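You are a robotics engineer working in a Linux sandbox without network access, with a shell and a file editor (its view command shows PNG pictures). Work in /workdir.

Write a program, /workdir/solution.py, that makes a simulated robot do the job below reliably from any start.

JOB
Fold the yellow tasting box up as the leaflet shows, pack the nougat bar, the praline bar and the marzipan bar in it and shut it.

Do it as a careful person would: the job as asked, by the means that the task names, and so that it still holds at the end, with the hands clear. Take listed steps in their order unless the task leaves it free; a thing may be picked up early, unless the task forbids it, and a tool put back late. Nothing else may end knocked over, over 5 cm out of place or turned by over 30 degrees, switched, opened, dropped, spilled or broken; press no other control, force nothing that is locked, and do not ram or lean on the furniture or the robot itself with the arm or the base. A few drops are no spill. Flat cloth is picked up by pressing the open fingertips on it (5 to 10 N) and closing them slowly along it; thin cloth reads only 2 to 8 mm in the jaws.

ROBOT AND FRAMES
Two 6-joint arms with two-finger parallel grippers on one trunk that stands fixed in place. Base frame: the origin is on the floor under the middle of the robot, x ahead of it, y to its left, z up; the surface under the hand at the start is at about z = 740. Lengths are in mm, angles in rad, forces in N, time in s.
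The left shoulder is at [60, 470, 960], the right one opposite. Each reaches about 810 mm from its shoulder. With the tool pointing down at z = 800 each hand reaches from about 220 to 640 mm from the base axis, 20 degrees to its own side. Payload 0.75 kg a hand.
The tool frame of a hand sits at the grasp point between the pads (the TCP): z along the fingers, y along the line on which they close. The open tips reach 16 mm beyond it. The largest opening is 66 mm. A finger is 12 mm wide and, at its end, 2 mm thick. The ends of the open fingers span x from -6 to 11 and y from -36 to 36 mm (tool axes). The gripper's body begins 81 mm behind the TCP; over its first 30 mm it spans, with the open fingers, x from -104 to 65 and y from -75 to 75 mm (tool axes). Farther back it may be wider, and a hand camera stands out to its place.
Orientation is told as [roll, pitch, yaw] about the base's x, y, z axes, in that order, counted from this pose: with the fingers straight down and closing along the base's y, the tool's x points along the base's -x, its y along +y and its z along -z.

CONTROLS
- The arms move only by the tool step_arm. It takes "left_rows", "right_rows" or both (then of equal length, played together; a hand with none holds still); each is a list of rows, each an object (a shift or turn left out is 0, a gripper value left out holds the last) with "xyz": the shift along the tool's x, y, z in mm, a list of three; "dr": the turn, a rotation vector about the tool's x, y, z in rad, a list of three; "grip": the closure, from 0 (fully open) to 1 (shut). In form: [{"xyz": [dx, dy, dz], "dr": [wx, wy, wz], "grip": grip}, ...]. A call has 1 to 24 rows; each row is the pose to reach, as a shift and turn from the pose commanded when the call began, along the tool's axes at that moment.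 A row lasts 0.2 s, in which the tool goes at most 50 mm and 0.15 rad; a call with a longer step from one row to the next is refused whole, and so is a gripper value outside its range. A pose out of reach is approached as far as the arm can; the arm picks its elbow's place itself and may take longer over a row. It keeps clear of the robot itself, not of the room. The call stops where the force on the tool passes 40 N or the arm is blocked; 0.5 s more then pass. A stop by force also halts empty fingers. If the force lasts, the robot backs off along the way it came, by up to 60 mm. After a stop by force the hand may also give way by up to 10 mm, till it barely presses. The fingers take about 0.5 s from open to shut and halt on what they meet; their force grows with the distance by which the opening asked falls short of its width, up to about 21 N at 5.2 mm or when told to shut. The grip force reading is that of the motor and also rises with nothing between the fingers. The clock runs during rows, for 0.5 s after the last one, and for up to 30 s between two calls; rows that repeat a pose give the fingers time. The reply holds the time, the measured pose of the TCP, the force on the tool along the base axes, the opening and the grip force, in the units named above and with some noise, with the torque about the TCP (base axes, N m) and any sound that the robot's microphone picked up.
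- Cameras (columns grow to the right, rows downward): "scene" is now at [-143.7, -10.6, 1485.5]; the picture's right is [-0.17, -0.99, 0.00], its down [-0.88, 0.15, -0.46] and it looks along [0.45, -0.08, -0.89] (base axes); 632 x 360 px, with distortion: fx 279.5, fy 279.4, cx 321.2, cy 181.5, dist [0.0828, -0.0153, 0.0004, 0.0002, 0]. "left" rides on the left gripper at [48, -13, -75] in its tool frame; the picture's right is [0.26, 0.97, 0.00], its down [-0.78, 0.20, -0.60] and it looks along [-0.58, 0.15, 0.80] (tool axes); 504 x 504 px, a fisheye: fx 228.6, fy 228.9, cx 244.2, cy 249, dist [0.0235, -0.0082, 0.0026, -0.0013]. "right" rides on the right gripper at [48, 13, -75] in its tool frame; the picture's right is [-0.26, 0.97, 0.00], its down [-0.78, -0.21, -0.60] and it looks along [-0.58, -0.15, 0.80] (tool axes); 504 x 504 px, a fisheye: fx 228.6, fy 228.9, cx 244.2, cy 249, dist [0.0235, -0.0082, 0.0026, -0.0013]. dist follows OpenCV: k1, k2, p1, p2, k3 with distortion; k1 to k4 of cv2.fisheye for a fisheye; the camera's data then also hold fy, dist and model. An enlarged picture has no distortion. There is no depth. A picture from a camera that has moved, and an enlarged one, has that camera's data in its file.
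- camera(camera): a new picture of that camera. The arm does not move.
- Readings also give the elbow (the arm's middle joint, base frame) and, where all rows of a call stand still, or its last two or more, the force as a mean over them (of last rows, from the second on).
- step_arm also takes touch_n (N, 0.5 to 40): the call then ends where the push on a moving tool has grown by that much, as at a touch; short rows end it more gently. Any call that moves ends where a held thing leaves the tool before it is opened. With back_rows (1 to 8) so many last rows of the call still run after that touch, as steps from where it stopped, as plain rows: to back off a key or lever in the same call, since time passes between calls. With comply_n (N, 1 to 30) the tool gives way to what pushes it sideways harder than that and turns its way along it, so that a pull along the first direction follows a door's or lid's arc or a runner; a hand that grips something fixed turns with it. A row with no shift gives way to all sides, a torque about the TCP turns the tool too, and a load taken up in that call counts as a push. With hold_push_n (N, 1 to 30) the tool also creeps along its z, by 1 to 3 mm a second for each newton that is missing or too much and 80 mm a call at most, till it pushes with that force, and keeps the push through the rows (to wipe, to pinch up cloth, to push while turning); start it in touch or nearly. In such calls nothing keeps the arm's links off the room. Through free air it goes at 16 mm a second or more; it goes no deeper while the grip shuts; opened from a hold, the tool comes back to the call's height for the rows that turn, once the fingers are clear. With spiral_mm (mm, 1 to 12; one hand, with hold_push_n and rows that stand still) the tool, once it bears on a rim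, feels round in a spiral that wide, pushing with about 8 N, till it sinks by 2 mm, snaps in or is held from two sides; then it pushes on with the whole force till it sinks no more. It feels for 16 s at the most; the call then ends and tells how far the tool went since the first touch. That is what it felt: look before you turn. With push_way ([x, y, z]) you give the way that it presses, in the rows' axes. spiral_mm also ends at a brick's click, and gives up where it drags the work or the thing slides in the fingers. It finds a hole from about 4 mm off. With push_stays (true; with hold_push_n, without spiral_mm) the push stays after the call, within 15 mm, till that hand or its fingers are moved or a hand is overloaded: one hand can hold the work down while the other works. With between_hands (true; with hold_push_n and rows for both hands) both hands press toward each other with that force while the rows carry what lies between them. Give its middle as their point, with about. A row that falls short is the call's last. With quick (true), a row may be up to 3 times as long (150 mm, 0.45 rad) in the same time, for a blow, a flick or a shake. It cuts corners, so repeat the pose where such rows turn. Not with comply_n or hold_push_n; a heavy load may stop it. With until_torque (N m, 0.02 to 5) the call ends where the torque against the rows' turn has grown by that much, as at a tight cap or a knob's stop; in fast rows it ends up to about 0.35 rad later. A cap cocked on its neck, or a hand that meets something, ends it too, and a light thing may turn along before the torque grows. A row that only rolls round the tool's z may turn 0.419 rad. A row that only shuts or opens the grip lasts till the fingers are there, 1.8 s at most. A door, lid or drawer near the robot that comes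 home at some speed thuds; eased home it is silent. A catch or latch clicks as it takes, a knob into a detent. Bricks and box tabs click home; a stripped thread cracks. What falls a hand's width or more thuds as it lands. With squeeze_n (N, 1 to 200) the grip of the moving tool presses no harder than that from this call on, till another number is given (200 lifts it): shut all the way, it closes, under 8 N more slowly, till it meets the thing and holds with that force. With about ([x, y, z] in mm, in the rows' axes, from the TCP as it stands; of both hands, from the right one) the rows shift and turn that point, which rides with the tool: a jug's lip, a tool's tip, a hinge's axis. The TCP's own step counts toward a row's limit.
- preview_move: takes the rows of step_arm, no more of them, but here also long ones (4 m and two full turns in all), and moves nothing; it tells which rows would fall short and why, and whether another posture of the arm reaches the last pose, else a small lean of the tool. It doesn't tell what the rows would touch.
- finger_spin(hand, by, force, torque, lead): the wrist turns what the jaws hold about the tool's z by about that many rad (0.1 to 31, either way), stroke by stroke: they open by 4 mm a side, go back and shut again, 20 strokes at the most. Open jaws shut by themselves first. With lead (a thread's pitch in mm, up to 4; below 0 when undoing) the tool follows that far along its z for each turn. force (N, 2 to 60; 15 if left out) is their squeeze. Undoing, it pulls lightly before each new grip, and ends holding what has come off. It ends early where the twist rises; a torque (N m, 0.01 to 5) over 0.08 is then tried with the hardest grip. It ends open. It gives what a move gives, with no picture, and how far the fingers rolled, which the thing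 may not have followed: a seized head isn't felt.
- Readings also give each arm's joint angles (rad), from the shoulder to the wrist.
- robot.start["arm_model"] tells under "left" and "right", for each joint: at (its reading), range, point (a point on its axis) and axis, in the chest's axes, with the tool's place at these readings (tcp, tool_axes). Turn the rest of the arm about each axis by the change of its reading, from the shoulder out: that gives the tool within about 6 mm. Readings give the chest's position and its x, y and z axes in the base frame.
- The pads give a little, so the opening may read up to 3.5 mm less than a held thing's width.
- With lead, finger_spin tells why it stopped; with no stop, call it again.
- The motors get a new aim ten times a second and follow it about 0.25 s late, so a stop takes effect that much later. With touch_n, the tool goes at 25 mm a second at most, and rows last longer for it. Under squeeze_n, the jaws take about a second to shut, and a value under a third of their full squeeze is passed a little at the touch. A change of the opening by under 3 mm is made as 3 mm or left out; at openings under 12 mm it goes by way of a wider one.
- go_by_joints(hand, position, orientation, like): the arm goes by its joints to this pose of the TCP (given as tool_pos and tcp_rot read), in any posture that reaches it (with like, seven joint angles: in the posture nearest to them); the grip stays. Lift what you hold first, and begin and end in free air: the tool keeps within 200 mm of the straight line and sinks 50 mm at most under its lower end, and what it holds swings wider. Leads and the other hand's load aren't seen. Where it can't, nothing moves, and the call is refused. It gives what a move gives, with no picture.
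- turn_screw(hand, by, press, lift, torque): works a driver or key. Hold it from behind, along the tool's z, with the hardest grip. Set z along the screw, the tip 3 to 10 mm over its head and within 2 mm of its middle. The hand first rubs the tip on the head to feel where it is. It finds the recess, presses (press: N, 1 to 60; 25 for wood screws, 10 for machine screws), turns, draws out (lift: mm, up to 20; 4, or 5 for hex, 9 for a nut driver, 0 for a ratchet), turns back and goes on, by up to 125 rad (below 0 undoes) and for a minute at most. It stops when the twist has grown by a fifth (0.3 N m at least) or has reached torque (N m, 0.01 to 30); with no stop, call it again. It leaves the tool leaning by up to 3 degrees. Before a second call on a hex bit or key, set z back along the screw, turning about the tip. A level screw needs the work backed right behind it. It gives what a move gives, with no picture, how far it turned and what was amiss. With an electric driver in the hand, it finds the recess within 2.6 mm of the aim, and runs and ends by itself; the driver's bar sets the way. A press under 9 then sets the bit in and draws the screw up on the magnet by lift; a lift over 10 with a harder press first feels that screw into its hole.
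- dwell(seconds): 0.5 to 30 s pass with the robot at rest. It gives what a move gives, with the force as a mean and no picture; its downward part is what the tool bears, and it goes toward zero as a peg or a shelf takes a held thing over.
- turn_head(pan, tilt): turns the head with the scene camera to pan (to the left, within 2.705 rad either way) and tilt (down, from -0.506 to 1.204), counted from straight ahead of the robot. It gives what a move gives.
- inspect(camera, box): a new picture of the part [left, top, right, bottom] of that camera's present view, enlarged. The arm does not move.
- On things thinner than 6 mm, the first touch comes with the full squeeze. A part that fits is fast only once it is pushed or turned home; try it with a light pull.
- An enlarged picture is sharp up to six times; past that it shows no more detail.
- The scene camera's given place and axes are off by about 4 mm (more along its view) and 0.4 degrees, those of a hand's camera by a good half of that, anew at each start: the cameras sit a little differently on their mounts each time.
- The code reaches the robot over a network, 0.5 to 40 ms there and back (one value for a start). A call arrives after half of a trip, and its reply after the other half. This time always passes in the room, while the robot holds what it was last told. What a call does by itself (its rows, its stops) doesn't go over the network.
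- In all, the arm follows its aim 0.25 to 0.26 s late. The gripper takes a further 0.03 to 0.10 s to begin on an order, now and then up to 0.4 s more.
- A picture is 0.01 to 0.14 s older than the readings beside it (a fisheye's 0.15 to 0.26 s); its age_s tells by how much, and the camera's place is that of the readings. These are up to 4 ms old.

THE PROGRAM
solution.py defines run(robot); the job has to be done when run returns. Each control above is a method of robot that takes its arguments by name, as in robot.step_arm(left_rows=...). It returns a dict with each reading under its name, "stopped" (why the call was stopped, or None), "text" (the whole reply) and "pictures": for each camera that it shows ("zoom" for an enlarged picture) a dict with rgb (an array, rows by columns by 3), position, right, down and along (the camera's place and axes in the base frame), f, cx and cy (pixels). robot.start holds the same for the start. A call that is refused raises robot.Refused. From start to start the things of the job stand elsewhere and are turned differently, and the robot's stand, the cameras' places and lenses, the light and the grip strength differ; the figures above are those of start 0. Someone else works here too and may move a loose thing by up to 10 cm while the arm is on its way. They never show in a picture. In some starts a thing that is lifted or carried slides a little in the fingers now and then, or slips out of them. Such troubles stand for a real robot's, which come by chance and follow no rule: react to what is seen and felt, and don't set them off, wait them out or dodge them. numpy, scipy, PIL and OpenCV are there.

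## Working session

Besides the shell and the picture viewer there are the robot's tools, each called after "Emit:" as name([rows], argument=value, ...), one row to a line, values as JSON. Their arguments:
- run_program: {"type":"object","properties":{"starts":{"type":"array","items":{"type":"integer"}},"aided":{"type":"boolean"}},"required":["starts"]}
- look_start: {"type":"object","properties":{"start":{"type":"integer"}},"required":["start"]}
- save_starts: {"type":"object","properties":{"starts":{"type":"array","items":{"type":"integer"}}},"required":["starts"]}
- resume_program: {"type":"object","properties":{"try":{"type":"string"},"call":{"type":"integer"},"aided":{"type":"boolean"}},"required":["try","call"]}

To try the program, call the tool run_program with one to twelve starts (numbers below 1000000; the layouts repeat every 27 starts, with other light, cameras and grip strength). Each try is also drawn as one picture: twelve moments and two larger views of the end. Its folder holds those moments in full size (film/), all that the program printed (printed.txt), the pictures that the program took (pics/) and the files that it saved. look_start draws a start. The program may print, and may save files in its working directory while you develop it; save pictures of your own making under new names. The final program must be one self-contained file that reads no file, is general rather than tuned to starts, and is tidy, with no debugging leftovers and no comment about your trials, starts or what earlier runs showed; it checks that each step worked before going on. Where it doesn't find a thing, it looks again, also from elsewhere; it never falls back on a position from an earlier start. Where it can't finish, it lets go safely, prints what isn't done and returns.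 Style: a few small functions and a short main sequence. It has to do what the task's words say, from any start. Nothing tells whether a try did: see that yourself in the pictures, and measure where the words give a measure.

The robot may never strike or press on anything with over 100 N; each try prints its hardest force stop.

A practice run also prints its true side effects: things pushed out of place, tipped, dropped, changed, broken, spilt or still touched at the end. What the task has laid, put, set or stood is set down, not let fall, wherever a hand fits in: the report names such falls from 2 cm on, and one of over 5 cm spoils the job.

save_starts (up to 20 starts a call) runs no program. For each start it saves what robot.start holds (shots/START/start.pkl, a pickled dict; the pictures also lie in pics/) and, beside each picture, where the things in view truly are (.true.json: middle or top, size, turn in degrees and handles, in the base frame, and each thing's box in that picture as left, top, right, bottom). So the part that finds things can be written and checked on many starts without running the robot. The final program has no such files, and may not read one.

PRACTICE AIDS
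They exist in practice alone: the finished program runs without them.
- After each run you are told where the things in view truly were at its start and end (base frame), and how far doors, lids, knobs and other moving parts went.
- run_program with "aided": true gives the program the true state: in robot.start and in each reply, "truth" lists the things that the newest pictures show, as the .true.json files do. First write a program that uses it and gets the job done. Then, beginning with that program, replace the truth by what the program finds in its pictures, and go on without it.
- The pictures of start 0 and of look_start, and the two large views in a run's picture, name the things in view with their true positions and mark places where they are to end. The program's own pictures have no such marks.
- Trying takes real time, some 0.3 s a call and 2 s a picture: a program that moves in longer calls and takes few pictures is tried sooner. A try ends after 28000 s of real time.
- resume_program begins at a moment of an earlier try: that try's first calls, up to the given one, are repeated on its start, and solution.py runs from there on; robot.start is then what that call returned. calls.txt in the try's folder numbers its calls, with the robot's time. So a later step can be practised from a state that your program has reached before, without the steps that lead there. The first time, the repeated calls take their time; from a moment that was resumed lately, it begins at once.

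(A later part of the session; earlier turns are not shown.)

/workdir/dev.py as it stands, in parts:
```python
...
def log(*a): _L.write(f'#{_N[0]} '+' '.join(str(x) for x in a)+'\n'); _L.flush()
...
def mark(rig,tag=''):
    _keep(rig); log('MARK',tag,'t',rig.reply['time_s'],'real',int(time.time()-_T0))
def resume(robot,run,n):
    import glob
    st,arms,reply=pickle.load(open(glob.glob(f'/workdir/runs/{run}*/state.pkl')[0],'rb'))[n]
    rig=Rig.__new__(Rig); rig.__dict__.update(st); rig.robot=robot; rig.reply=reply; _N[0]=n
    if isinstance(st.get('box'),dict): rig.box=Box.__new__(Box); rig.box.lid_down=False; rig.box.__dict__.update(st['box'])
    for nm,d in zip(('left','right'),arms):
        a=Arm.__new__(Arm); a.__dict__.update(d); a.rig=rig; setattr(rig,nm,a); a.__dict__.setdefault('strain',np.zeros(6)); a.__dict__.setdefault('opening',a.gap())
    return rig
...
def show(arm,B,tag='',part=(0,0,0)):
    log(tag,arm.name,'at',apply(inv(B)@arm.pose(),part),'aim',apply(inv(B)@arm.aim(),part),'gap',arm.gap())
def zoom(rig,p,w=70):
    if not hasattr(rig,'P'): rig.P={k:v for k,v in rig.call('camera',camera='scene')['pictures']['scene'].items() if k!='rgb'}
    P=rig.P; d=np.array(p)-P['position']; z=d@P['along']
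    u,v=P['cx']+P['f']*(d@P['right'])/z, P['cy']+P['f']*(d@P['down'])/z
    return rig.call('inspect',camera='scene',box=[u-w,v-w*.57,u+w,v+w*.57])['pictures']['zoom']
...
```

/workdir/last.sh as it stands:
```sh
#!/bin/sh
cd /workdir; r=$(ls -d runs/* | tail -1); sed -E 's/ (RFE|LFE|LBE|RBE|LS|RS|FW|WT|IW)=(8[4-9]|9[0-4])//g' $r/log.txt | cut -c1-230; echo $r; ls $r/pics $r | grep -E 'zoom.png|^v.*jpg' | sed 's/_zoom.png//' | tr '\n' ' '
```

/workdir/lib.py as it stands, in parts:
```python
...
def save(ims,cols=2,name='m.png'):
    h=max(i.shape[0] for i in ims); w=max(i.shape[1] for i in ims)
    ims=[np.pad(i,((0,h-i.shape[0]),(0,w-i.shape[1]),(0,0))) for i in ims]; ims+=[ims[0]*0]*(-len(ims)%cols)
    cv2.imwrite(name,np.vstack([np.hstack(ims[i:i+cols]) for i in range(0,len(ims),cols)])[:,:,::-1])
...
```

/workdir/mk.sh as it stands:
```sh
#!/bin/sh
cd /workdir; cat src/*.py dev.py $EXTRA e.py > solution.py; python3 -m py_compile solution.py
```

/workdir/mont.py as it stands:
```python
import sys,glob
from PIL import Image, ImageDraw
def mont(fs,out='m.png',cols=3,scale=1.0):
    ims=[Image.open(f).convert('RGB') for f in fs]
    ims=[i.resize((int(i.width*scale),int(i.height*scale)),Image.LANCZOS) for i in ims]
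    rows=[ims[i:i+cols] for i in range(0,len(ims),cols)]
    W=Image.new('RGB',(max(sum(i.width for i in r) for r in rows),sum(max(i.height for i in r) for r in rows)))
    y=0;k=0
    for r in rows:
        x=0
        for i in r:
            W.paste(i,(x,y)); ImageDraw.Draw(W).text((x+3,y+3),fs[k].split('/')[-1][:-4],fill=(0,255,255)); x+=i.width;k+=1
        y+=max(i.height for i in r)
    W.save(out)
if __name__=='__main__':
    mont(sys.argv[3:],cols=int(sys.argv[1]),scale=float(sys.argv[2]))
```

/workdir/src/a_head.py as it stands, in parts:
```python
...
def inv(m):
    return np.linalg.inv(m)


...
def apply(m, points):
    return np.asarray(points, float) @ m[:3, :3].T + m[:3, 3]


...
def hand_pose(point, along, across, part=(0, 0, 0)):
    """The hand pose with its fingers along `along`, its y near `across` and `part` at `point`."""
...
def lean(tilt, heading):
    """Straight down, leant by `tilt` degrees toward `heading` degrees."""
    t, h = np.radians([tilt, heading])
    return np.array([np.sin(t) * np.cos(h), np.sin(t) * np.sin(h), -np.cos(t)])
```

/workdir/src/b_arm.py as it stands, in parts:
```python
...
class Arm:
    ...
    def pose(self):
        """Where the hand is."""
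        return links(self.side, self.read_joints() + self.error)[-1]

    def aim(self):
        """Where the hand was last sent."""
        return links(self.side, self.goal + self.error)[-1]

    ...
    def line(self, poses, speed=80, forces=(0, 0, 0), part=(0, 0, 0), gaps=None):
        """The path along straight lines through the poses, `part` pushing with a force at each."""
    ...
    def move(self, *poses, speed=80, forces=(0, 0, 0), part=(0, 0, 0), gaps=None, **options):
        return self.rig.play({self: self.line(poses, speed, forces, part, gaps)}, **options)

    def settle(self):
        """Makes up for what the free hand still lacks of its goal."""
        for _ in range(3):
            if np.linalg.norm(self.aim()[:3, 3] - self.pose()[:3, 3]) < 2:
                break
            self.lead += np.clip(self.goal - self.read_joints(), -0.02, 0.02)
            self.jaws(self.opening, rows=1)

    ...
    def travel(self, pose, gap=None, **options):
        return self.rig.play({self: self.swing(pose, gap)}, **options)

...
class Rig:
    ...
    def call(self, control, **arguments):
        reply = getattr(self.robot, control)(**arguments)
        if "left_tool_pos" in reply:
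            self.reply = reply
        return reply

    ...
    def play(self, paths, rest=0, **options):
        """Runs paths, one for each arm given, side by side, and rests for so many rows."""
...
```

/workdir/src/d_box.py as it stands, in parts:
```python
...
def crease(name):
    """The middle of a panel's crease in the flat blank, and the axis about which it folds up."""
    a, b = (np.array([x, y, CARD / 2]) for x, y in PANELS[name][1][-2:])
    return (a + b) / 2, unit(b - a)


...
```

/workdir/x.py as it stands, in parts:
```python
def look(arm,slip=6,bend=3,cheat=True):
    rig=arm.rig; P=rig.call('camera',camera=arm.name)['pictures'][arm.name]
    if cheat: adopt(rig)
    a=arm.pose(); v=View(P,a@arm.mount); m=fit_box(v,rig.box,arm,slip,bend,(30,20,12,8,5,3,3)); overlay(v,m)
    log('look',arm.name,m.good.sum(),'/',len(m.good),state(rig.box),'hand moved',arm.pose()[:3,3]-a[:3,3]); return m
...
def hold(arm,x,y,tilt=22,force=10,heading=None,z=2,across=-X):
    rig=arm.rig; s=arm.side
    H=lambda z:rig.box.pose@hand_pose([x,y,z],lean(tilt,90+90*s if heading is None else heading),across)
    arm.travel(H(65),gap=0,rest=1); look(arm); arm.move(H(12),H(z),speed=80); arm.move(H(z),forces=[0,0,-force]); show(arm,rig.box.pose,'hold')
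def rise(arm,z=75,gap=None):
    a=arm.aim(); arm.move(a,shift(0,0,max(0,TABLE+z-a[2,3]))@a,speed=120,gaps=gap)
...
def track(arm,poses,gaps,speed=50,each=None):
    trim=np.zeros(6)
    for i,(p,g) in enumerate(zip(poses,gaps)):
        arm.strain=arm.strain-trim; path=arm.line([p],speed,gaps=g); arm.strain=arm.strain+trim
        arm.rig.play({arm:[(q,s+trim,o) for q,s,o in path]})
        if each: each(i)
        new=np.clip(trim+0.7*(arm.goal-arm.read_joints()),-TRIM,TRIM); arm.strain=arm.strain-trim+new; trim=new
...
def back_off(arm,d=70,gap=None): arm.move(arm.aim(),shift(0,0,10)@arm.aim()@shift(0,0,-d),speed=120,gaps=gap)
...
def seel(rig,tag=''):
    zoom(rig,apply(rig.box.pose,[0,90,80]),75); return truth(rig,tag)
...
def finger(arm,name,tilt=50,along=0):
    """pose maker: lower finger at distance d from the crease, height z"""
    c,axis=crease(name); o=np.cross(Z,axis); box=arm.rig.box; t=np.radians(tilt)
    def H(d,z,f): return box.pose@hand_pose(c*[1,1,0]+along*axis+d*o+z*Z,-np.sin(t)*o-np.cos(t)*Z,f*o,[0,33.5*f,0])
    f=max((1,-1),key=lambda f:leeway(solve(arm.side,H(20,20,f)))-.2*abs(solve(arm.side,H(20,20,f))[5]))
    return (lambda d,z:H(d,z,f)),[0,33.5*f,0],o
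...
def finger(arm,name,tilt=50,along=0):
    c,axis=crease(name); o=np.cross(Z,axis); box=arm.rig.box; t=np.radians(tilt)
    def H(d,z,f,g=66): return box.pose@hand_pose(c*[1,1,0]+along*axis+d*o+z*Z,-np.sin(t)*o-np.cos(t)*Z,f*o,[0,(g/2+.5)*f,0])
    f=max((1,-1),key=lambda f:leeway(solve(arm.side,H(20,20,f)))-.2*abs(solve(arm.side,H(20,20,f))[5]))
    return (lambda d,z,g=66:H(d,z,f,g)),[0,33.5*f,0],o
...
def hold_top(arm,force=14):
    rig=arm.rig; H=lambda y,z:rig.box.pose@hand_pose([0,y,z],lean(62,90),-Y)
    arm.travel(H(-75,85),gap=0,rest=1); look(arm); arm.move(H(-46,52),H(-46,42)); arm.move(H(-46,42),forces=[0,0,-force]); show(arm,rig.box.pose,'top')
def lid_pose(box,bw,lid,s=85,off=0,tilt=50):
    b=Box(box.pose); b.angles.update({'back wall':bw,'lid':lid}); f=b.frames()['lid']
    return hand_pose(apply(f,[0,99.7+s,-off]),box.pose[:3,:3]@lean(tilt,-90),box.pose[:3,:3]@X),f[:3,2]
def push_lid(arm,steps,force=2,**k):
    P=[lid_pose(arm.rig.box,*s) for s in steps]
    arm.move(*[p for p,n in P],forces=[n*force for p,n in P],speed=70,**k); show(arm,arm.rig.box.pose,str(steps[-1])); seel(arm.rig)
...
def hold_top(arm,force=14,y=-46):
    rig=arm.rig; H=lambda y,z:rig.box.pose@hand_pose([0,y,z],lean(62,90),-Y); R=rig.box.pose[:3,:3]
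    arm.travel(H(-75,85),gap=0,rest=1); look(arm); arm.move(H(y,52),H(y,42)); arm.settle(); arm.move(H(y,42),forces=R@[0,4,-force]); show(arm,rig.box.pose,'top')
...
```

Emit:
resume_program(try="048_start9", call=271, aided=true)

```text
start 9: the program ran to its end; ended at 641 s after 91 calls; force stops 0; side effects: tasting lid is still touched; tasting roll is still touched; picture: runs/056_start9/film.png
truly, at the start (base frame, mm): yellow tasting box middle [389.0, -120.0, 741.0], turned -88.0 degrees; nougat bar middle [434.0, -333.0, 750.0], turned 38.0 degrees; yellow tasting box inside top [391.0, -120.0, 743.0], turned -88.0 degrees; praline bar middle [618.0, -309.0, 750.0], turned 114.0 degrees; marzipan bar middle [544.0, 343.0, 750.0], turned -80.0 degrees; yellow tasting box left front ear middle [305.0, -23.0, 741.0], turned to 0.0 degrees (shut 90.0, open 0.0); yellow tasting box right side middle [393.0, -220.0, 741.0], turned to 0.0 degrees (shut 90.0, open 0.0); yellow tasting box left side middle [386.0, -20.0, 741.0], turned to 0.0 degrees (shut 90.0, open 0.0); yellow tasting box right back ear middle [472.0, -217.0, 741.0], turned to 0.0 degrees (shut 90.0, open 0.0); yellow tasting box right front ear middle [312.0, -222.0, 741.0], turned to 0.0 degrees (shut 90.0, open 0.0); yellow tasting box wall top middle [287.0, -123.0, 741.0], turned to -0.0 degrees (shut 90.0, open 0.0); yellow tasting box front wall middle [309.0, -123.0, 741.0], turned to -0.0 degrees (shut 90.0, open 0.0); yellow tasting box inner wall middle [266.0, -124.0, 741.0], turned to -0.0 degrees (shut 90.0, open 0.0); yellow tasting box right lid wing middle [550.0, -205.0, 741.0], turned to 0.0 degrees (shut 90.0, open 0.0); yellow tasting box left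 back ear middle [465.0, -17.0, 741.0], turned to 0.0 degrees (shut 90.0, open 0.0); yellow tasting box back wall middle [470.0, -117.0, 741.0], turned to -0.0 degrees (shut 90.0, open 0.0)
truly, at the end (base frame, mm): yellow tasting box middle [391.0, -91.0, 750.0], turned 1.0 degrees; nougat bar middle [434.0, -333.0, 750.0], turned 38.0 degrees; praline bar middle [618.0, -309.0, 750.0], turned 114.0 degrees; marzipan bar middle [544.0, 343.0, 750.0], turned -80.0 degrees; yellow tasting box wall top middle [392.0, -154.0, 778.0], turned to 92.5 degrees (shut 90.0, open 0.0); yellow tasting box front wall middle [392.0, -155.0, 760.0], turned to 91.0 degrees (shut 90.0, open 0.0); yellow tasting box inner wall middle [392.0, -148.0, 760.0], turned to 87.7 degrees (shut 90.0, open 0.0); yellow tasting box lid middle [390.0, -84.0, 827.0], turned to 47.3 degrees (shut 90.0, open 0.0); yellow tasting box lid flap middle [392.0, -141.0, 846.0], turned to 82.1 degrees (shut 90.0, open 0.0); yellow tasting box left front ear middle [333.0, -153.0, 760.0], turned to 90.4 degrees (shut 90.0, open 0.0); yellow tasting box right lid wing middle [471.0, -92.0, 817.0], turned to 75.9 degrees (shut 90.0, open 0.0); yellow tasting box left lid wing middle [301.0, -91.0, 824.0], turned to 20.1 degrees (shut 90.0, open 0.0); yellow tasting box back wall middle [389.0, -34.0, 778.0], turned to 91.4 degrees (shut 90.0, open 0.0); yellow tasting box left side middle [309.0, -96.0, 769.0], turned to 89.4 degrees (shut 90.0, open 0.0); yellow tasting box right side middle [472.0, -92.0, 769.0], turned to 89.2 degrees (shut 90.0, open 0.0); yellow tasting box left back ear middle [328.0, -42.0, 777.0], turned to 101.8 degrees (shut 90.0, open 0.0)
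truly, parts that move: yellow tasting box left front ear turns from 90 (shut) to 0 (open) degrees: 0 at the start, 0 to 90.4 on the way, 90.4 at the end; yellow tasting box right side turns from 90 (shut) to 0 (open) degrees: 0 at the start, 0 to 89.3 on the way, 89.2 at the end; yellow tasting box left side turns from 90 (shut) to 0 (open) degrees: 0 at the start, 0 to 89.4 on the way, 89.4 at the end; yellow tasting box right back ear turns from 90 (shut) to 0 (open) degrees: 0 at the start, 0 to 87.7 on the way, 87.6 at the end; yellow tasting box right front ear turns from 90 (shut) to 0 (open) degrees: 0 at the start, 0 to 89.5 on the way, 89.4 at the end; yellow tasting box wall top turns from 90 (shut) to 0 (open) degrees: -0 at the start, -0 to 92.5 on the way, 92.5 at the end; yellow tasting box front wall turns from 90 (shut) to 0 (open) degrees: -0 at the start, -0 to 91 on the way, 91 at the end; yellow tasting box inner wall turns from 90 (shut) to 0 (open) degrees: -0 at the start, -0 to 95.2 on the way, 87.7 at the end
```

```bash
cd /workdir && ./last.sh | grep -v '^#[0-9]* look'; r=$(ls -d runs/* | tail -1); python3 mont.py 2 0.8 $(ls $r/pics/*zoom.png | tail -4)
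```

```text
#278   TRUE  368,16,-91 BW=22
#280 hold right at [-11.7 158.    4.6] aim [-15. 156.   2.] gap 0.0
#281   TRUE  370,11,-91 tilt 20 LLW=12 BW=20
#283 sweep 95 71.43095780091248
#284 sweep 135.99832953936127 177.82656812973616
#286   TRUE over 371,6,-91 tilt 20 LLW=41 BW=20
#288   TRUE free 371,6,-91 tilt 20 BW=20 LLW=20
#288 MARK  t 531.9 real 34
#292   TRUE  366,6,-91 LLW=20 BW=20
#295 under right at [ 88.5 155.7   0.4] aim [ 88. 156.   1.] gap 65.5
#297   TRUE  366,6,-91 BW=20 LLW=20
#299 hold left at [ 20.8 153.3   5.9] aim [ 20. 156.   2.] gap 0.0
#300   TRUE  367,10,-92 tilt 20 RLW=24 BW=20 LLW=20
#302 sweep 95 82.3924548617942
#303 sweep 128.32528159674405 136.85969193815365
#305   TRUE over 367,12,-92 tilt 20 RLW=134 BW=20 LLW=20
#307   TRUE free 367,13,-92 tilt 20 RLW=78 BW=20 LLW=20
#308 MARK  t 560.1 real 75
#311   TRUE  363,13,-92 BW=20 LLW=20
#318   TRUE turned 395,-83,0 IW=95 BW=19
#318 MARK  t 579.3 real 99
#321   TRUE  395,-83,0 IW=95 RLW=78 LLW=20
#326 under left at [  0.9 224.1   1.4] aim [ -0.  223.6   1. ] gap 65.5
#328   TRUE  395,-83,1 RLW=78 LLW=20 BW=19 IW=95
#330 hold right at [  1.9 160.    4.5] aim [  0. 162.   2.] gap 0.0
#331   TRUE  395,-85,1 tilt 19 flap=19 BW=19 RLW=78 LLW=20 IW=95
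#333 sweep 95 120.54381404110099
#334 sweep 108.61933017122931 131.8309765187456
#335 sweep 114.33764660810739 134.94278205203847
#336 sweep 117.87769917168046 136.7005152220532
#337 sweep 120.18733851624322 137.3923986809977
#339   TRUE over 395,-85,1 tilt 19 flap=139 BW=19 RLW=78 LLW=20 IW=95
#341   TRUE free 395,-85,1 tilt 19 flap=82 BW=19 RLW=78 LLW=20 IW=95
#343   TRUE released 395,-90,1 flap=82 BW=19 RLW=78 LLW=20 IW=95
#343 MARK  t 607.4 real 136
#349   TRUE  395,-90,1 flap=82 IW=95 RLW=78 LLW=20
#352 top right at [ -5.7 -52.3  38.4] aim [ -0. -54.  42.] gap 0.0
#354 MARK  t 633.8 real 163
#355 (75, 15) left at [ -6.6  66.1 127.9] aim [  0.   72.9 123.4] gap 0.0
#356   TRUE  390,-90,2 flap=82 lid=9 RLW=78 LLW=20 BW=84
#356 MARK  t 637.2 real 169
#357 (90, 40) left at [ -4.7   3.5 105. ] aim [  0.    8.  105.8] gap 0.0
#358   TRUE  390,-90,2 lid=42 flap=82 RLW=78 LLW=20 BW=91
#358 MARK  t 638.9 real 174
#359 (90, 50) left at [ -4.   -5.8 101.9] aim [ 0.  -2.6 95.5] gap 0.0
#360   TRUE  390,-91,2 tilt 2 lid=47 flap=82 RLW=78 LLW=20 BW=91
#360 MARK  t 639.8 real 176
#361 (90, 60) left at [ -3.1 -17.8 107.3] aim [ -0.  -11.4  83.5] gap 0.0
#362   TRUE  391,-91,1 tilt 9 lid=47 flap=82 RLW=76 LLW=20 BW=91
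#362 MARK  t 640.7 real 178
runs/056_start9
v278.jpg v281.jpg v292.jpg v297.jpg v300.jpg v311.jpg v321.jpg v328.jpg v331.jpg v349.jpg 320 335 337 355 357 369 391 393 395 409 411 413 415 
```

View /workdir/m.png

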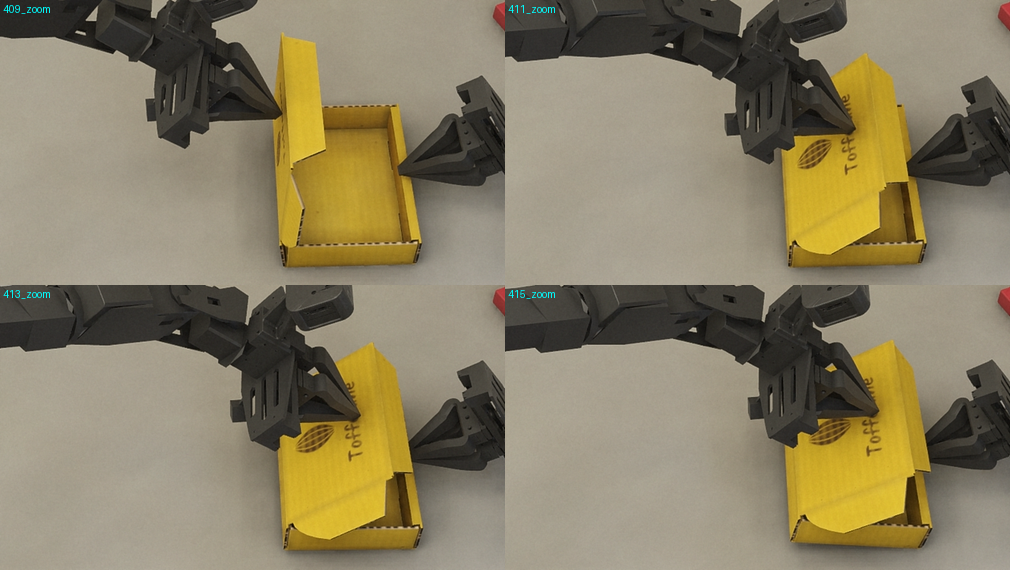

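```bash
cd /workdir && head -12 runs/056_start9/log.txt | cut -c1-200; r=runs/056_start9; python3 mont.py 3 0.75 $r/v281.jpg $r/pics/335_zoom.png $r/pics/355_zoom.png
```

```text
#278   TRUE  368,16,-91 LBE=86 BW=22 RBE=88 LS=89 RS=89 WT=85 FW=89
#278 look right 97 / 172 365,19,-92 FW=89 WT=85 IW=94 BW=22 RS=89 RFE=89 RBE=88 LS=89 LFE=90 LBE=86 hand moved [ 1.5  2.9 12.8]
#280 hold right at [-11.7 158.    4.6] aim [-15. 156.   2.] gap 0.0
#281   TRUE  370,11,-91 tilt 20 LLW=12 BW=20 LBE=86 RBE=88 LS=89 RS=89 WT=85 FW=89
#281 look left 109 / 185 367,11,-92 FW=89 WT=85 IW=94 BW=20 RS=88 RFE=89 RBE=88 LS=88 LFE=90 LBE=86 LLW=11 hand moved [ 1.6 -0.7  4.9]
#283 sweep 95 71.43095780091248
#284 sweep 135.99832953936127 177.82656812973616
#286   TRUE over 371,6,-91 tilt 20 LLW=41 BW=20 LBE=86 RBE=88 LS=89 RS=89 IW=94 WT=85
#288   TRUE free 371,6,-91 tilt 20 BW=20 LLW=20 LBE=86 RBE=88 LS=89 RS=89 IW=94 WT=85
#288 MARK  t 531.9 real 34
#292   TRUE  366,6,-91 LLW=20 RBE=88 LBE=86 BW=20 RS=89 LS=89 IW=94 WT=85
#292 look right 118 / 214 365,9,-92 FW=89 WT=85 IW=94 BW=19 RS=89 RFE=89 RBE=88 LS=89 LFE=90 LBE=87 LLW=19 hand moved [ 0.7 -0.1 -3.1]
```

View /workdir/m.png

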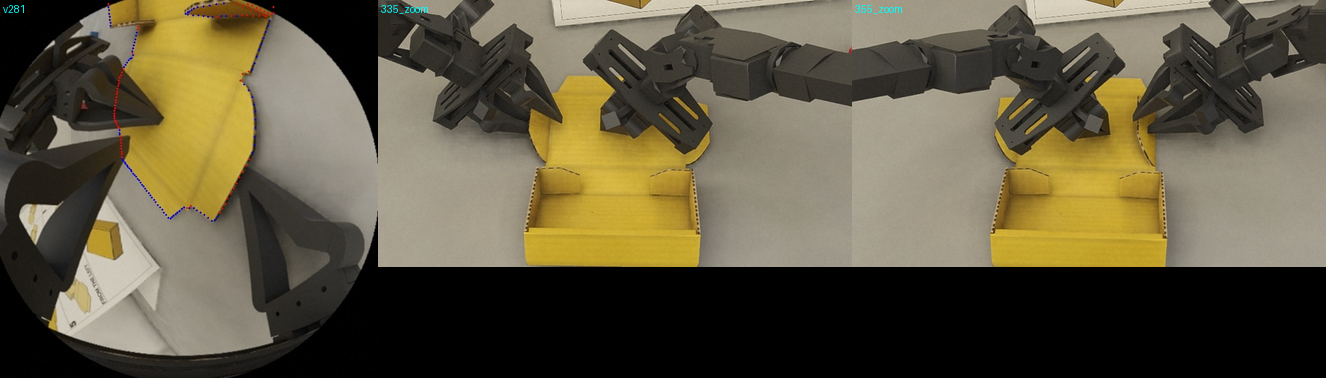

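```bash
cd /workdir
cat > e.py <<'E'
def experiment(robot):
    rig=resume(robot,'051',346); L,R=rig.left,rig.right; box=rig.box
    rise(R,100); hold(R,0,140,35,14,heading=90,across=-Y); box.lid_down=True
    H=lambda y,z:box.pose@hand_pose([0,y,z],lean(15,-90),X)
    L.travel(H(230,70),gap=0,rest=1); look(L,10); L.move(H(192,50),H(192,22))
    for y in (212,218,224,230,236):
        L.move(H(y,20 if y<225 else 14),forces=box.pose[:3,:3]@[0,3,0],rest=3); seel(rig,'pulled')
        L.move(H(195,22)); A=seel(rig,'free'); mark(rig)
        if A['lid flap']<91: break
    L.move(H(195,60),H(250,70)); back_off(R); box.lid_down=False; rise(R,100); hold_top(R,14,-55)
    H=lambda y,z:box.pose@hand_pose([0,y,z],lean(50,-90),X)
    L.travel(H(260,60),gap=0); L.move(H(240,25),H(195,18)); mark(rig)
    for steps in ([(30,0),(45,5),(60,10),(75,15),(88,30),(90,48),(90,60)],[(84,75)],[(82,86)],[(84,92)],[(90,90)]): push_lid(L,steps); mark(rig)
    back_off(R,50); push_lid(L,[(90,90)],10,rest=3); mark(rig); push_lid(L,[(90,90,85,40)],0); mark(rig)
E
EXTRA="x.py" ./mk.sh
```

```text
(no output)
```

Emit:
resume_program(try="051_start9", call=346, aided=true)

```text
start 9: the program ran to its end; ended at 660 s after 39 calls; force stops 0; side effects: tasting lid is still touched; picture: runs/057_start9/film.png
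truly, at the start (base frame, mm): yellow tasting box middle [389.0, -120.0, 741.0], turned -88.0 degrees; nougat bar middle [434.0, -333.0, 750.0], turned 38.0 degrees; yellow tasting box inside top [391.0, -120.0, 743.0], turned -88.0 degrees; praline bar middle [618.0, -309.0, 750.0], turned 114.0 degrees; marzipan bar middle [544.0, 343.0, 750.0], turned -80.0 degrees; yellow tasting box left front ear middle [305.0, -23.0, 741.0], turned to 0.0 degrees (shut 90.0, open 0.0); yellow tasting box right side middle [393.0, -220.0, 741.0], turned to 0.0 degrees (shut 90.0, open 0.0); yellow tasting box left side middle [386.0, -20.0, 741.0], turned to 0.0 degrees (shut 90.0, open 0.0); yellow tasting box right back ear middle [472.0, -217.0, 741.0], turned to 0.0 degrees (shut 90.0, open 0.0); yellow tasting box right front ear middle [312.0, -222.0, 741.0], turned to 0.0 degrees (shut 90.0, open 0.0); yellow tasting box wall top middle [287.0, -123.0, 741.0], turned to -0.0 degrees (shut 90.0, open 0.0); yellow tasting box front wall middle [309.0, -123.0, 741.0], turned to -0.0 degrees (shut 90.0, open 0.0); yellow tasting box inner wall middle [266.0, -124.0, 741.0], turned to -0.0 degrees (shut 90.0, open 0.0); yellow tasting box right lid wing middle [550.0, -205.0, 741.0], turned to 0.0 degrees (shut 90.0, open 0.0); yellow tasting box left back ear middle [465.0, -17.0, 741.0], turned to 0.0 degrees (shut 90.0, open 0.0); yellow tasting box back wall middle [470.0, -117.0, 741.0], turned to -0.0 degrees (shut 90.0, open 0.0)
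truly, at the end (base frame, mm): yellow tasting box middle [394.0, -120.0, 741.0], turned 3.0 degrees; nougat bar middle [434.0, -333.0, 750.0], turned 38.0 degrees; praline bar middle [618.0, -309.0, 750.0], turned 114.0 degrees; marzipan bar middle [544.0, 343.0, 750.0], turned -80.0 degrees; yellow tasting box lid middle [393.0, -101.0, 805.0], turned to 71.9 degrees (shut 90.0, open 0.0); yellow tasting box lid flap middle [396.0, -155.0, 819.0], turned to 97.1 degrees (shut 90.0, open 0.0); yellow tasting box wall top middle [397.0, -178.0, 778.0], turned to 91.3 degrees (shut 90.0, open 0.0); yellow tasting box front wall middle [397.0, -181.0, 760.0], turned to 89.2 degrees (shut 90.0, open 0.0); yellow tasting box inner wall middle [397.0, -174.0, 760.0], turned to 87.6 degrees (shut 90.0, open 0.0); yellow tasting box left lid wing middle [319.0, -113.0, 795.0], turned to 100.6 degrees (shut 90.0, open 0.0); yellow tasting box right lid wing middle [469.0, -106.0, 795.0], turned to 94.9 degrees (shut 90.0, open 0.0); yellow tasting box back wall middle [391.0, -55.0, 760.0], turned to 79.3 degrees (shut 90.0, open 0.0); yellow tasting box left side middle [312.0, -124.0, 760.0], turned to 89.5 degrees (shut 90.0, open 0.0); yellow tasting box left back ear middle [331.0, -64.0, 760.0], turned to 88.6 degrees (shut 90.0, open 0.0); yellow tasting box right back ear middle [451.0, -58.0, 760.0], turned to 88.6 degrees (shut 90.0, open 0.0); yellow tasting box right side middle [475.0, -116.0, 760.0], turned to 89.5 degrees (shut 90.0, open 0.0)
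truly, parts that move: yellow tasting box left front ear turns from 90 (shut) to 0 (open) degrees: 0 at the start, 0 to 90 on the way, 90 at the end; yellow tasting box right side turns from 90 (shut) to 0 (open) degrees: 0 at the start, 0 to 89.5 on the way, 89.5 at the end; yellow tasting box left side turns from 90 (shut) to 0 (open) degrees: 0 at the start, 0 to 89.5 on the way, 89.5 at the end; yellow tasting box right back ear turns from 90 (shut) to 0 (open) degrees: 0 at the start, 0 to 90.6 on the way, 88.6 at the end; yellow tasting box right front ear turns from 90 (shut) to 0 (open) degrees: 0 at the start, 0 to 0 on the way, 0 at the end; yellow tasting box wall top turns from 90 (shut) to 0 (open) degrees: -0 at the start, -0 to 93.2 on the way, 91.3 at the end; yellow tasting box front wall turns from 90 (shut) to 0 (open) degrees: -0 at the start, -0 to 90.7 on the way, 89.2 at the end; yellow tasting box inner wall turns from 90 (shut) to 0 (open) degrees: -0 at the start, -0 to 95.3 on the way, 87.6 at the end
```

```bash
cd /workdir && ./last.sh | grep -v 'MARK'
```

```text
#349   TRUE  394,-97,2 flap=102 LLW=101 BW=19 RLW=95 IW=95
#349 look right 85 / 184 395,-95,1 IW=95 BW=18 flap=101 RLW=94 LLW=101 hand moved [-1.5 -0.1 -0. ]
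#351 hold right at [  2.4 139.    4.7] aim [  0. 140.   2.] gap 0.0
#353   TRUE  394,-94,2 tilt 19 BW=18 flap=102 LLW=101 RLW=95 IW=95
#353 look left 102 / 490 395,-94,1 IW=95 BW=18 flap=98 RLW=96 LLW=102 hand moved [-1.7  1.2 -3.3]
#356   TRUE pulled 394,-94,2 tilt 19 flap=45 BW=18 LLW=101 RLW=95 IW=95
#358   TRUE free 394,-94,2 tilt 19 flap=77 BW=18 LLW=101 RLW=95 IW=95
#366   TRUE  394,-98,2 flap=78 IW=95 LLW=101 RLW=95
#366 look right 202 / 368 397,-96,2 IW=95 BW=18 flap=78 RLW=95 LLW=100 hand moved [-4.8  1.8 -3.6]
#368 top right at [ -5.8 -54.1  38.2] aim [  0. -55.  42.] gap 0.0
#371 (90, 60) left at [ -4.1 -13.3  85.1] aim [  0.  -11.4  83.5] gap 0.0
#372   TRUE  390,-100,2 lid=58 flap=78 LLW=101 RLW=95 BW=91
#373 (84, 75) left at [ -4.6 -14.8  72.7] aim [ -0.  -13.3  71.4] gap 0.0
#374   TRUE  390,-100,2 flap=78 lid=66 LLW=101 RLW=95 BW=91
#375 (82, 86) left at [ -3.2 -19.3  66.2] aim [  0.  -16.   58.5] gap 0.0
#376   TRUE  390,-100,2 flap=93 lid=71 LLW=101 RLW=95 BW=91
#377 (84, 92) left at [ -1.9 -21.   50.9] aim [  0.  -19.2  46.9] gap 0.0
#378   TRUE  390,-100,2 flap=104 lid=85 RLW=95 LLW=101 BW=89
#379 (90, 90) left at [ -1.1 -23.1  39.7] aim [  0.  -23.5  41.2] gap 0.0
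#380   TRUE  390,-100,2 lid=92 flap=98 BW=90 RLW=95 LLW=101
#382 (90, 90) left at [ -4.4 -22.2  37.1] aim [  0.  -23.5  41.2] gap 0.0
#383   TRUE  390,-100,2 lid=93 flap=97 BW=90 LLW=101 RLW=95
#384 (90, 90, 85, 40) left at [ -1.9 -26.9  80.3] aim [ -0.  -23.5  81.2] gap 0.0
#385   TRUE  394,-120,3 lid=72 flap=97 LLW=101 RLW=95 BW=79
runs/057_start9
v349.jpg v353.jpg v366.jpg 402 412 414 429 431 433 435 437 440 442 
```

```bash
cd /workdir
cat > e.py <<'E'
def experiment(robot):
    rig=resume(robot,'057',358); L,R=rig.left,rig.right; box=rig.box; Rm=box.pose[:3,:3]
    H=lambda y,z:box.pose@hand_pose([0,y,z],lean(15,-90),X)
    out=[]
    def A():
        zoom(rig,apply(box.pose,[0,200,20]),60); T=rig.truth; T=T['things'] if isinstance(T,dict) else T
        return next((round(t['now']) for t in T if t['name'].endswith('lid flap')),None)
    def test(y,z,back,waits):
        for w in waits:
            L.move(H(y,z),speed=60); L.settle(); a=A()
            if w: rig.call('dwell',seconds=w)
            b=A(); L.move(H(back,22),speed=60); log('held',a,b,'for',w,'-> rest',A())
    L.move(H(195,55),H(240,55),H(240,22))
    test(217,24,240,(0,20)); test(211,24,240,(0,20))
    L.move(H(240,55),H(192,55),H(192,22))
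    test(210,22,192,(0,20)); test(232,9,192,(0,20))
    L.move(H(195,55),H(250,55),H(250,14))
    test(217,24,245,(0,5,20)); rig.call('dwell',seconds=30); log('later',A())
E
EXTRA="x.py" ./mk.sh
```

```text
(no output)
```

Emit:
resume_program(try="057_start9", call=358, aided=true)

```text
start 9: the program ran to its end; ended at 803 s after 88 calls; force stops 0; side effects: tasting lid is still touched; picture: runs/058_start9/film.png
truly, at the start (base frame, mm): yellow tasting box middle [389.0, -120.0, 741.0], turned -88.0 degrees; nougat bar middle [434.0, -333.0, 750.0], turned 38.0 degrees; yellow tasting box inside top [391.0, -120.0, 743.0], turned -88.0 degrees; praline bar middle [618.0, -309.0, 750.0], turned 114.0 degrees; marzipan bar middle [544.0, 343.0, 750.0], turned -80.0 degrees; yellow tasting box left front ear middle [305.0, -23.0, 741.0], turned to 0.0 degrees (shut 90.0, open 0.0); yellow tasting box right side middle [393.0, -220.0, 741.0], turned to 0.0 degrees (shut 90.0, open 0.0); yellow tasting box left side middle [386.0, -20.0, 741.0], turned to 0.0 degrees (shut 90.0, open 0.0); yellow tasting box right back ear middle [472.0, -217.0, 741.0], turned to 0.0 degrees (shut 90.0, open 0.0); yellow tasting box right front ear middle [312.0, -222.0, 741.0], turned to 0.0 degrees (shut 90.0, open 0.0); yellow tasting box wall top middle [287.0, -123.0, 741.0], turned to -0.0 degrees (shut 90.0, open 0.0); yellow tasting box front wall middle [309.0, -123.0, 741.0], turned to -0.0 degrees (shut 90.0, open 0.0); yellow tasting box inner wall middle [266.0, -124.0, 741.0], turned to -0.0 degrees (shut 90.0, open 0.0); yellow tasting box right lid wing middle [550.0, -205.0, 741.0], turned to 0.0 degrees (shut 90.0, open 0.0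); yellow tasting box left back ear middle [465.0, -17.0, 741.0], turned to 0.0 degrees (shut 90.0, open 0.0); yellow tasting box back wall middle [470.0, -117.0, 741.0], turned to -0.0 degrees (shut 90.0, open 0.0)
truly, at the end (base frame, mm): yellow tasting box middle [394.0, -95.0, 761.0], turned 2.0 degrees; nougat bar middle [434.0, -333.0, 750.0], turned 38.0 degrees; yellow tasting box inside top [394.0, -93.0, 762.0], turned 2.0 degrees; praline bar middle [618.0, -309.0, 750.0], turned 114.0 degrees; marzipan bar middle [544.0, 343.0, 750.0], turned -80.0 degrees; yellow tasting box lid middle [389.0, 57.0, 741.0], turned to 0.0 degrees (shut 90.0, open 0.0); yellow tasting box lid flap middle [387.0, 119.0, 755.0], turned to 66.4 degrees (shut 90.0, open 0.0); yellow tasting box back wall middle [391.0, -18.0, 741.0], turned to 18.5 degrees (shut 90.0, open 0.0); yellow tasting box left lid wing middle [315.0, 57.0, 755.0], turned to 100.6 degrees (shut 90.0, open 0.0); yellow tasting box right lid wing middle [465.0, 62.0, 755.0], turned to 94.9 degrees (shut 90.0, open 0.0); yellow tasting box left back ear middle [331.0, -34.0, 760.0], turned to 86.2 degrees (shut 90.0, open 0.0); yellow tasting box right back ear middle [453.0, -31.0, 760.0], turned to 87.6 degrees (shut 90.0, open 0.0); yellow tasting box left side middle [312.0, -91.0, 779.0], turned to 88.6 degrees (shut 90.0, open 0.0); yellow tasting box right side middle [475.0, -86.0, 779.0], turned to 88.6 degrees (shut 90.0, open 0.0); yellow tasting box inner wall middle [395.0, -140.0, 797.0], turned to 95.4 degrees (shut 90.0, open 0.0); yellow tasting box wall top middle [395.0, -138.0, 815.0], turned to 83.4 degrees (shut 90.0, open 0.0)
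truly, parts that move: yellow tasting box left front ear turns from 90 (shut) to 0 (open) degrees: 0 at the start, 0 to 0 on the way, 0 at the end; yellow tasting box right side turns from 90 (shut) to 0 (open) degrees: 0 at the start, 0 to 88.7 on the way, 88.6 at the end; yellow tasting box left side turns from 90 (shut) to 0 (open) degrees: 0 at the start, 0 to 88.7 on the way, 88.6 at the end; yellow tasting box right back ear turns from 90 (shut) to 0 (open) degrees: 0 at the start, 0 to 87.6 on the way, 87.6 at the end; yellow tasting box right front ear turns from 90 (shut) to 0 (open) degrees: 0 at the start, 0 to 0 on the way, 0 at the end; yellow tasting box wall top turns from 90 (shut) to 0 (open) degrees: -0 at the start, -0 to 83.5 on the way, 83.4 at the end; yellow tasting box front wall turns from 90 (shut) to 0 (open) degrees: -0 at the start, -0 to -0 on the way, -0 at the end; yellow tasting box inner wall turns from 90 (shut) to 0 (open) degrees: -0 at the start, -0 to 95.4 on the way, 95.4 at the end
```

```bash
cd /workdir && ./last.sh | grep -v 'MARK' | head -14
```

```text
#365 held 96 96 for 0 -> rest 96
#372 held 97 97 for 20 -> rest 97
#379 held 108 108 for 0 -> rest 97
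#386 held 108 108 for 20 -> rest 97
#393 held 72 72 for 0 -> rest 77
#400 held 74 73 for 20 -> rest 77
#408 held 19 19 for 0 -> rest 47
#417 held 26 25 for 20 -> rest 47
#426 held 98 98 for 0 -> rest 66
#435 held 98 98 for 5 -> rest 66
#444 held 96 96 for 20 -> rest 66
#446 later 66
runs/058_start9
415 419 420 422 425 428 430 434 435 437 440 442 444 448 449 451 455 457 459 464 465 467 472 475 477 483 484 486 491 493 495 500 503 505 507 
```

```bash
cd /workdir
r=runs/057_start9/pics; python3 - <<'E'
from PIL import Image
r='/workdir/runs/057_start9/pics/'
ims=[Image.open(r+f'{n}_zoom.png').crop((330,120,632,357)).resize((453,356)) for n in (431,433,435)]
m=Image.new('RGB',(453*3,356)); [m.paste(i,(453*k,0)) for k,i in enumerate(ims)]; m.save('/workdir/m.png')
E
```

```text
(no output)
```

View /workdir/m.png

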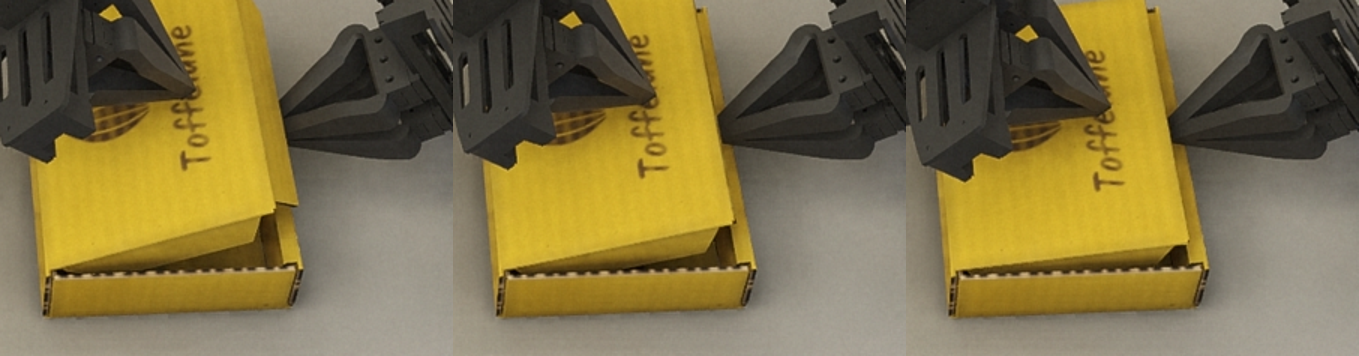

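```bash
cd /workdir && cat >> x.py <<'E'
def sweep(arm,name,top,along=0,wait=4,g=24,r=24):
    rig=arm.rig; H,F,o=finger(arm,name,along=along); R=rig.box.pose[:3,:3]; c=crease(name)[0]
    F=np.array(F)*(g+1)/67
    P=lambda a:H(r*np.cos(a)+1.5*np.sin(a),1.5+r*np.sin(a)-1.5*np.cos(a),g)
    def now():
        p=apply(inv(rig.box.pose)@arm.pose(),F)-c; return np.array([p@o,p[2],np.degrees(np.arctan2(p[2],p@o)+1.5/np.hypot(p[2],p@o))])
    arm.move(H(20,3,g),gaps=g,rest=2); arm.move(H(20,15,g),forces=[0,0,4],part=F); log('lifted',now())
    an=np.radians(np.r_[np.arange(55,top-8,15),top,top])
    track(arm,[P(a) for a in an],[g]*len(an),each=lambda i:log('  ',round(np.degrees(an[i])),now()))
    rig.call('dwell',seconds=wait); seel(rig,'over')
    arm.move(H(0,30,g),H(15,42,g),H(40,60,g)); seel(rig,'free')
E
cat > e.py <<'E'
def experiment(robot):
    rig=resume(robot,'051',334); L,R=rig.left,rig.right; box=rig.box; Rm=box.pose[:3,:3]
    sweep(L,'lid flap',95); back_off(R); box.lid_down=False; rise(R,100); hold_top(R,14,-53)
    H=lambda y,z:box.pose@hand_pose([0,y,z],lean(50,-90),X)
    L.travel(H(260,60),gap=0); L.move(H(240,25),H(195,18)); mark(rig)
    for steps in ([(30,0),(45,5),(60,10),(75,15),(88,30),(90,48)],[(90,58),(90,66)]): push_lid(L,steps); mark(rig)
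    T=lambda y,z:box.pose@hand_pose([0,y,z],lean(62,90),-Y)
    R.move(R.aim(),T(-80,54),T(-80,82)); seel(rig,'holder off'); mark(rig)
    for p in ((-60,80),(-50,72),(-45,66)): R.move(T(*p),forces=Rm@[0,1,0],speed=50); show(R,box.pose); seel(rig)
    for p,a in (((-48,56),73),((-51,49),80)):
        q,n=lid_pose(box,90,a); rig.play({L:L.line([q],50,forces=n*2),R:R.line([T(*p)],50,forces=Rm@[0,1,0])}); show(R,box.pose); seel(rig); mark(rig)
    push_lid(L,[(90,85)],3); R.move(T(-90,60)); push_lid(L,[(90,90)],8,rest=10); mark(rig); push_lid(L,[(90,90,85,60)],0); rig.call('dwell',seconds=10); seel(rig); mark(rig)
E
EXTRA="x.py" ./mk.sh
```

```text
(no output)
```

Emit:
resume_program(try="051_start9", call=334, aided=true)

```text
start 9: the program ran to its end; ended at 659 s after 48 calls; force stops 0; side effects: tasting lid is still touched; picture: runs/059_start9/film.png
truly, at the start (base frame, mm): yellow tasting box middle [389.0, -120.0, 741.0], turned -88.0 degrees; nougat bar middle [434.0, -333.0, 750.0], turned 38.0 degrees; yellow tasting box inside top [391.0, -120.0, 743.0], turned -88.0 degrees; praline bar middle [618.0, -309.0, 750.0], turned 114.0 degrees; marzipan bar middle [544.0, 343.0, 750.0], turned -80.0 degrees; yellow tasting box left front ear middle [305.0, -23.0, 741.0], turned to 0.0 degrees (shut 90.0, open 0.0); yellow tasting box right side middle [393.0, -220.0, 741.0], turned to 0.0 degrees (shut 90.0, open 0.0); yellow tasting box left side middle [386.0, -20.0, 741.0], turned to 0.0 degrees (shut 90.0, open 0.0); yellow tasting box right back ear middle [472.0, -217.0, 741.0], turned to 0.0 degrees (shut 90.0, open 0.0); yellow tasting box right front ear middle [312.0, -222.0, 741.0], turned to 0.0 degrees (shut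 90.0, open 0.0); yellow tasting box wall top middle [287.0, -123.0, 741.0], turned to -0.0 degrees (shut 90.0, open 0.0); yellow tasting box front wall middle [309.0, -123.0, 741.0], turned to -0.0 degrees (shut 90.0, open 0.0); yellow tasting box inner wall middle [266.0, -124.0, 741.0], turned to -0.0 degrees (shut 90.0, open 0.0); yellow tasting box right lid wing middle [550.0, -205.0, 741.0], turned to 0.0 degrees (shut 90.0, open 0.0); yellow tasting box left back ear middle [465.0, -17.0, 741.0], turned to 0.0 degrees (shut 90.0, open 0.0); yellow tasting box back wall middle [470.0, -117.0, 741.0], turned to -0.0 degrees (shut 90.0, open 0.0)
truly, at the end (base frame, mm): yellow tasting box middle [396.0, -118.0, 741.0], turned 5.0 degrees; nougat bar middle [434.0, -333.0, 750.0], turned 38.0 degrees; praline bar middle [618.0, -309.0, 750.0], turned 114.0 degrees; marzipan bar middle [544.0, 343.0, 750.0], turned -80.0 degrees; yellow tasting box lid flap middle [399.0, -148.0, 853.0], turned to 12.2 degrees (shut 90.0, open 0.0); yellow tasting box wall top middle [401.0, -176.0, 779.0], turned to 88.7 degrees (shut 90.0, open 0.0); yellow tasting box lid middle [393.0, -91.0, 812.0], turned to 66.6 degrees (shut 90.0, open 0.0); yellow tasting box front wall middle [401.0, -179.0, 760.0], turned to 89.2 degrees (shut 90.0, open 0.0); yellow tasting box inner wall middle [401.0, -172.0, 760.0], turned to 90.2 degrees (shut 90.0, open 0.0); yellow tasting box left front ear middle [342.0, -181.0, 760.0], turned to 89.4 degrees (shut 90.0, open 0.0); yellow tasting box left lid wing middle [320.0, -108.0, 803.0], turned to 100.6 degrees (shut 90.0, open 0.0); yellow tasting box right lid wing middle [470.0, -94.0, 803.0], turned to 94.9 degrees (shut 90.0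, open 0.0); yellow tasting box back wall middle [390.0, -52.0, 760.0], turned to 75.2 degrees (shut 90.0, open 0.0); yellow tasting box left side middle [314.0, -125.0, 760.0], turned to 89.1 degrees (shut 90.0, open 0.0); yellow tasting box left back ear middle [330.0, -65.0, 760.0], turned to 88.1 degrees (shut 90.0, open 0.0); yellow tasting box right back ear middle [451.0, -53.0, 760.0], turned to 88.1 degrees (shut 90.0, open 0.0)
truly, parts that move: yellow tasting box left front ear turns from 90 (shut) to 0 (open) degrees: 0 at the start, -9.8 to 154.8 on the way, 89.4 at the end; yellow tasting box right side turns from 90 (shut) to 0 (open) degrees: 0 at the start, 0 to 141.7 on the way, 89.1 at the end; yellow tasting box left side turns from 90 (shut) to 0 (open) degrees: 0 at the start, 0 to 138.8 on the way, 89.1 at the end; yellow tasting box right back ear turns from 90 (shut) to 0 (open) degrees: 0 at the start, -13.9 to 156.5 on the way, 88.1 at the end; yellow tasting box right front ear turns from 90 (shut) to 0 (open) degrees: 0 at the start, -13.9 to 150.2 on the way, 89.4 at the end; yellow tasting box wall top turns from 90 (shut) to 0 (open) degrees: -0 at the start, -0 to 90.7 on the way, 88.7 at the end; yellow tasting box front wall turns from 90 (shut) to 0 (open) degrees: -0 at the start, -0 to 93.9 on the way, 89.2 at the end; yellow tasting box inner wall turns from 90 (shut) to 0 (open) degrees: -0 at the start, -0.5 to 122.1 on the way, 90.2 at the end
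```

```bash
cd /workdir && ./last.sh | grep -v 'MARK' | sed 's/ LLW=101//; s/ RLW=95//'; r=$(ls -d runs/* | tail -1); python3 mont.py 4 0.5 $(ls $r/pics/*zoom.png | tail -12)
```

```text
#336 lifted [17.  15.7 46.3]
#337    55 [16.9 16.2 47.5]
#338    70 [10.4 20.9 67.2]
#339    85 [ 3.3 24.1 85.8]
#340    95 [-2.4 25.2 98.8]
#341    95 [-2.6 25.3 99.2]
#343   TRUE over 393,-93,2 tilt 19 flap=89 BW=19 IW=95
#345   TRUE free 393,-93,2 tilt 19 flap=50 BW=19 IW=95
#352   TRUE  393,-98,2 flap=50 IW=95
#352 look right 195 / 370 398,-95,2 IW=95 BW=18 flap=50 LLW=100 hand moved [-3.5  3.4 -1.8]
#355 top right at [ -4.3 -51.5  38.9] aim [  0. -53.  42.] gap 0.0
#358 (90, 48) left at [-5.5 -2.5 98.7] aim [ 0.  -0.7 97.7] gap 0.0
#359   TRUE  389,-98,3 lid=47 flap=50 BW=91
#360 (90, 66) left at [ -4.9 -17.3  75.9] aim [  0.  -15.5  75.6] gap 0.0
#361   TRUE  389,-98,3 flap=50 lid=66 BW=91
#363   TRUE holder off 390,-98,4 lid=66 flap=46 BW=91
#364  right at [ -0.  -57.9  82. ] aim [  0. -60.  80.] gap 0.0
#365   TRUE  390,-98,4 flap=46 lid=67 BW=91
#366  right at [  0.4 -48.   74.9] aim [  0. -50.  72.] gap 0.0
#367   TRUE  390,-92,4 flap=47 lid=69 BW=90
#368  right at [ -0.4 -42.4  70.1] aim [  0. -45.  66.] gap 0.0
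#369   TRUE  389,-85,4 flap=47 lid=72 BW=90
#370  right at [ -0.2 -44.3  59. ] aim [ -0. -48.  56.] gap 0.0
#371   TRUE  389,-85,4 flap=47 lid=77 BW=91
#372  right at [ -0.1 -47.3  52.5] aim [  0. -51.  49.] gap 0.0
#373   TRUE  389,-85,4 flap=46 lid=83 BW=91
#374 (90, 85) left at [ -1.9 -25.   50.9] aim [  0.  -23.   48.6] gap 0.0
#375   TRUE  391,-87,4 flap=32 lid=85 BW=91
#377 (90, 90) left at [ -0.7 -23.5  45.7] aim [  0.  -23.5  41.2] gap 0.0
#378   TRUE  391,-87,4 lid=90 flap=-5
#379 (90, 90, 85, 60) left at [  0.1 -24.8  98.2] aim [  0.  -23.5 101.2] gap 0.0
#380   TRUE  395,-116,5 flap=12 lid=67 BW=76
#382   TRUE  396,-118,5 flap=12 lid=67 BW=75
runs/059_start9
v352.jpg 379 381 396 398 400 402 404 406 408 410 412 415 417 419 
```

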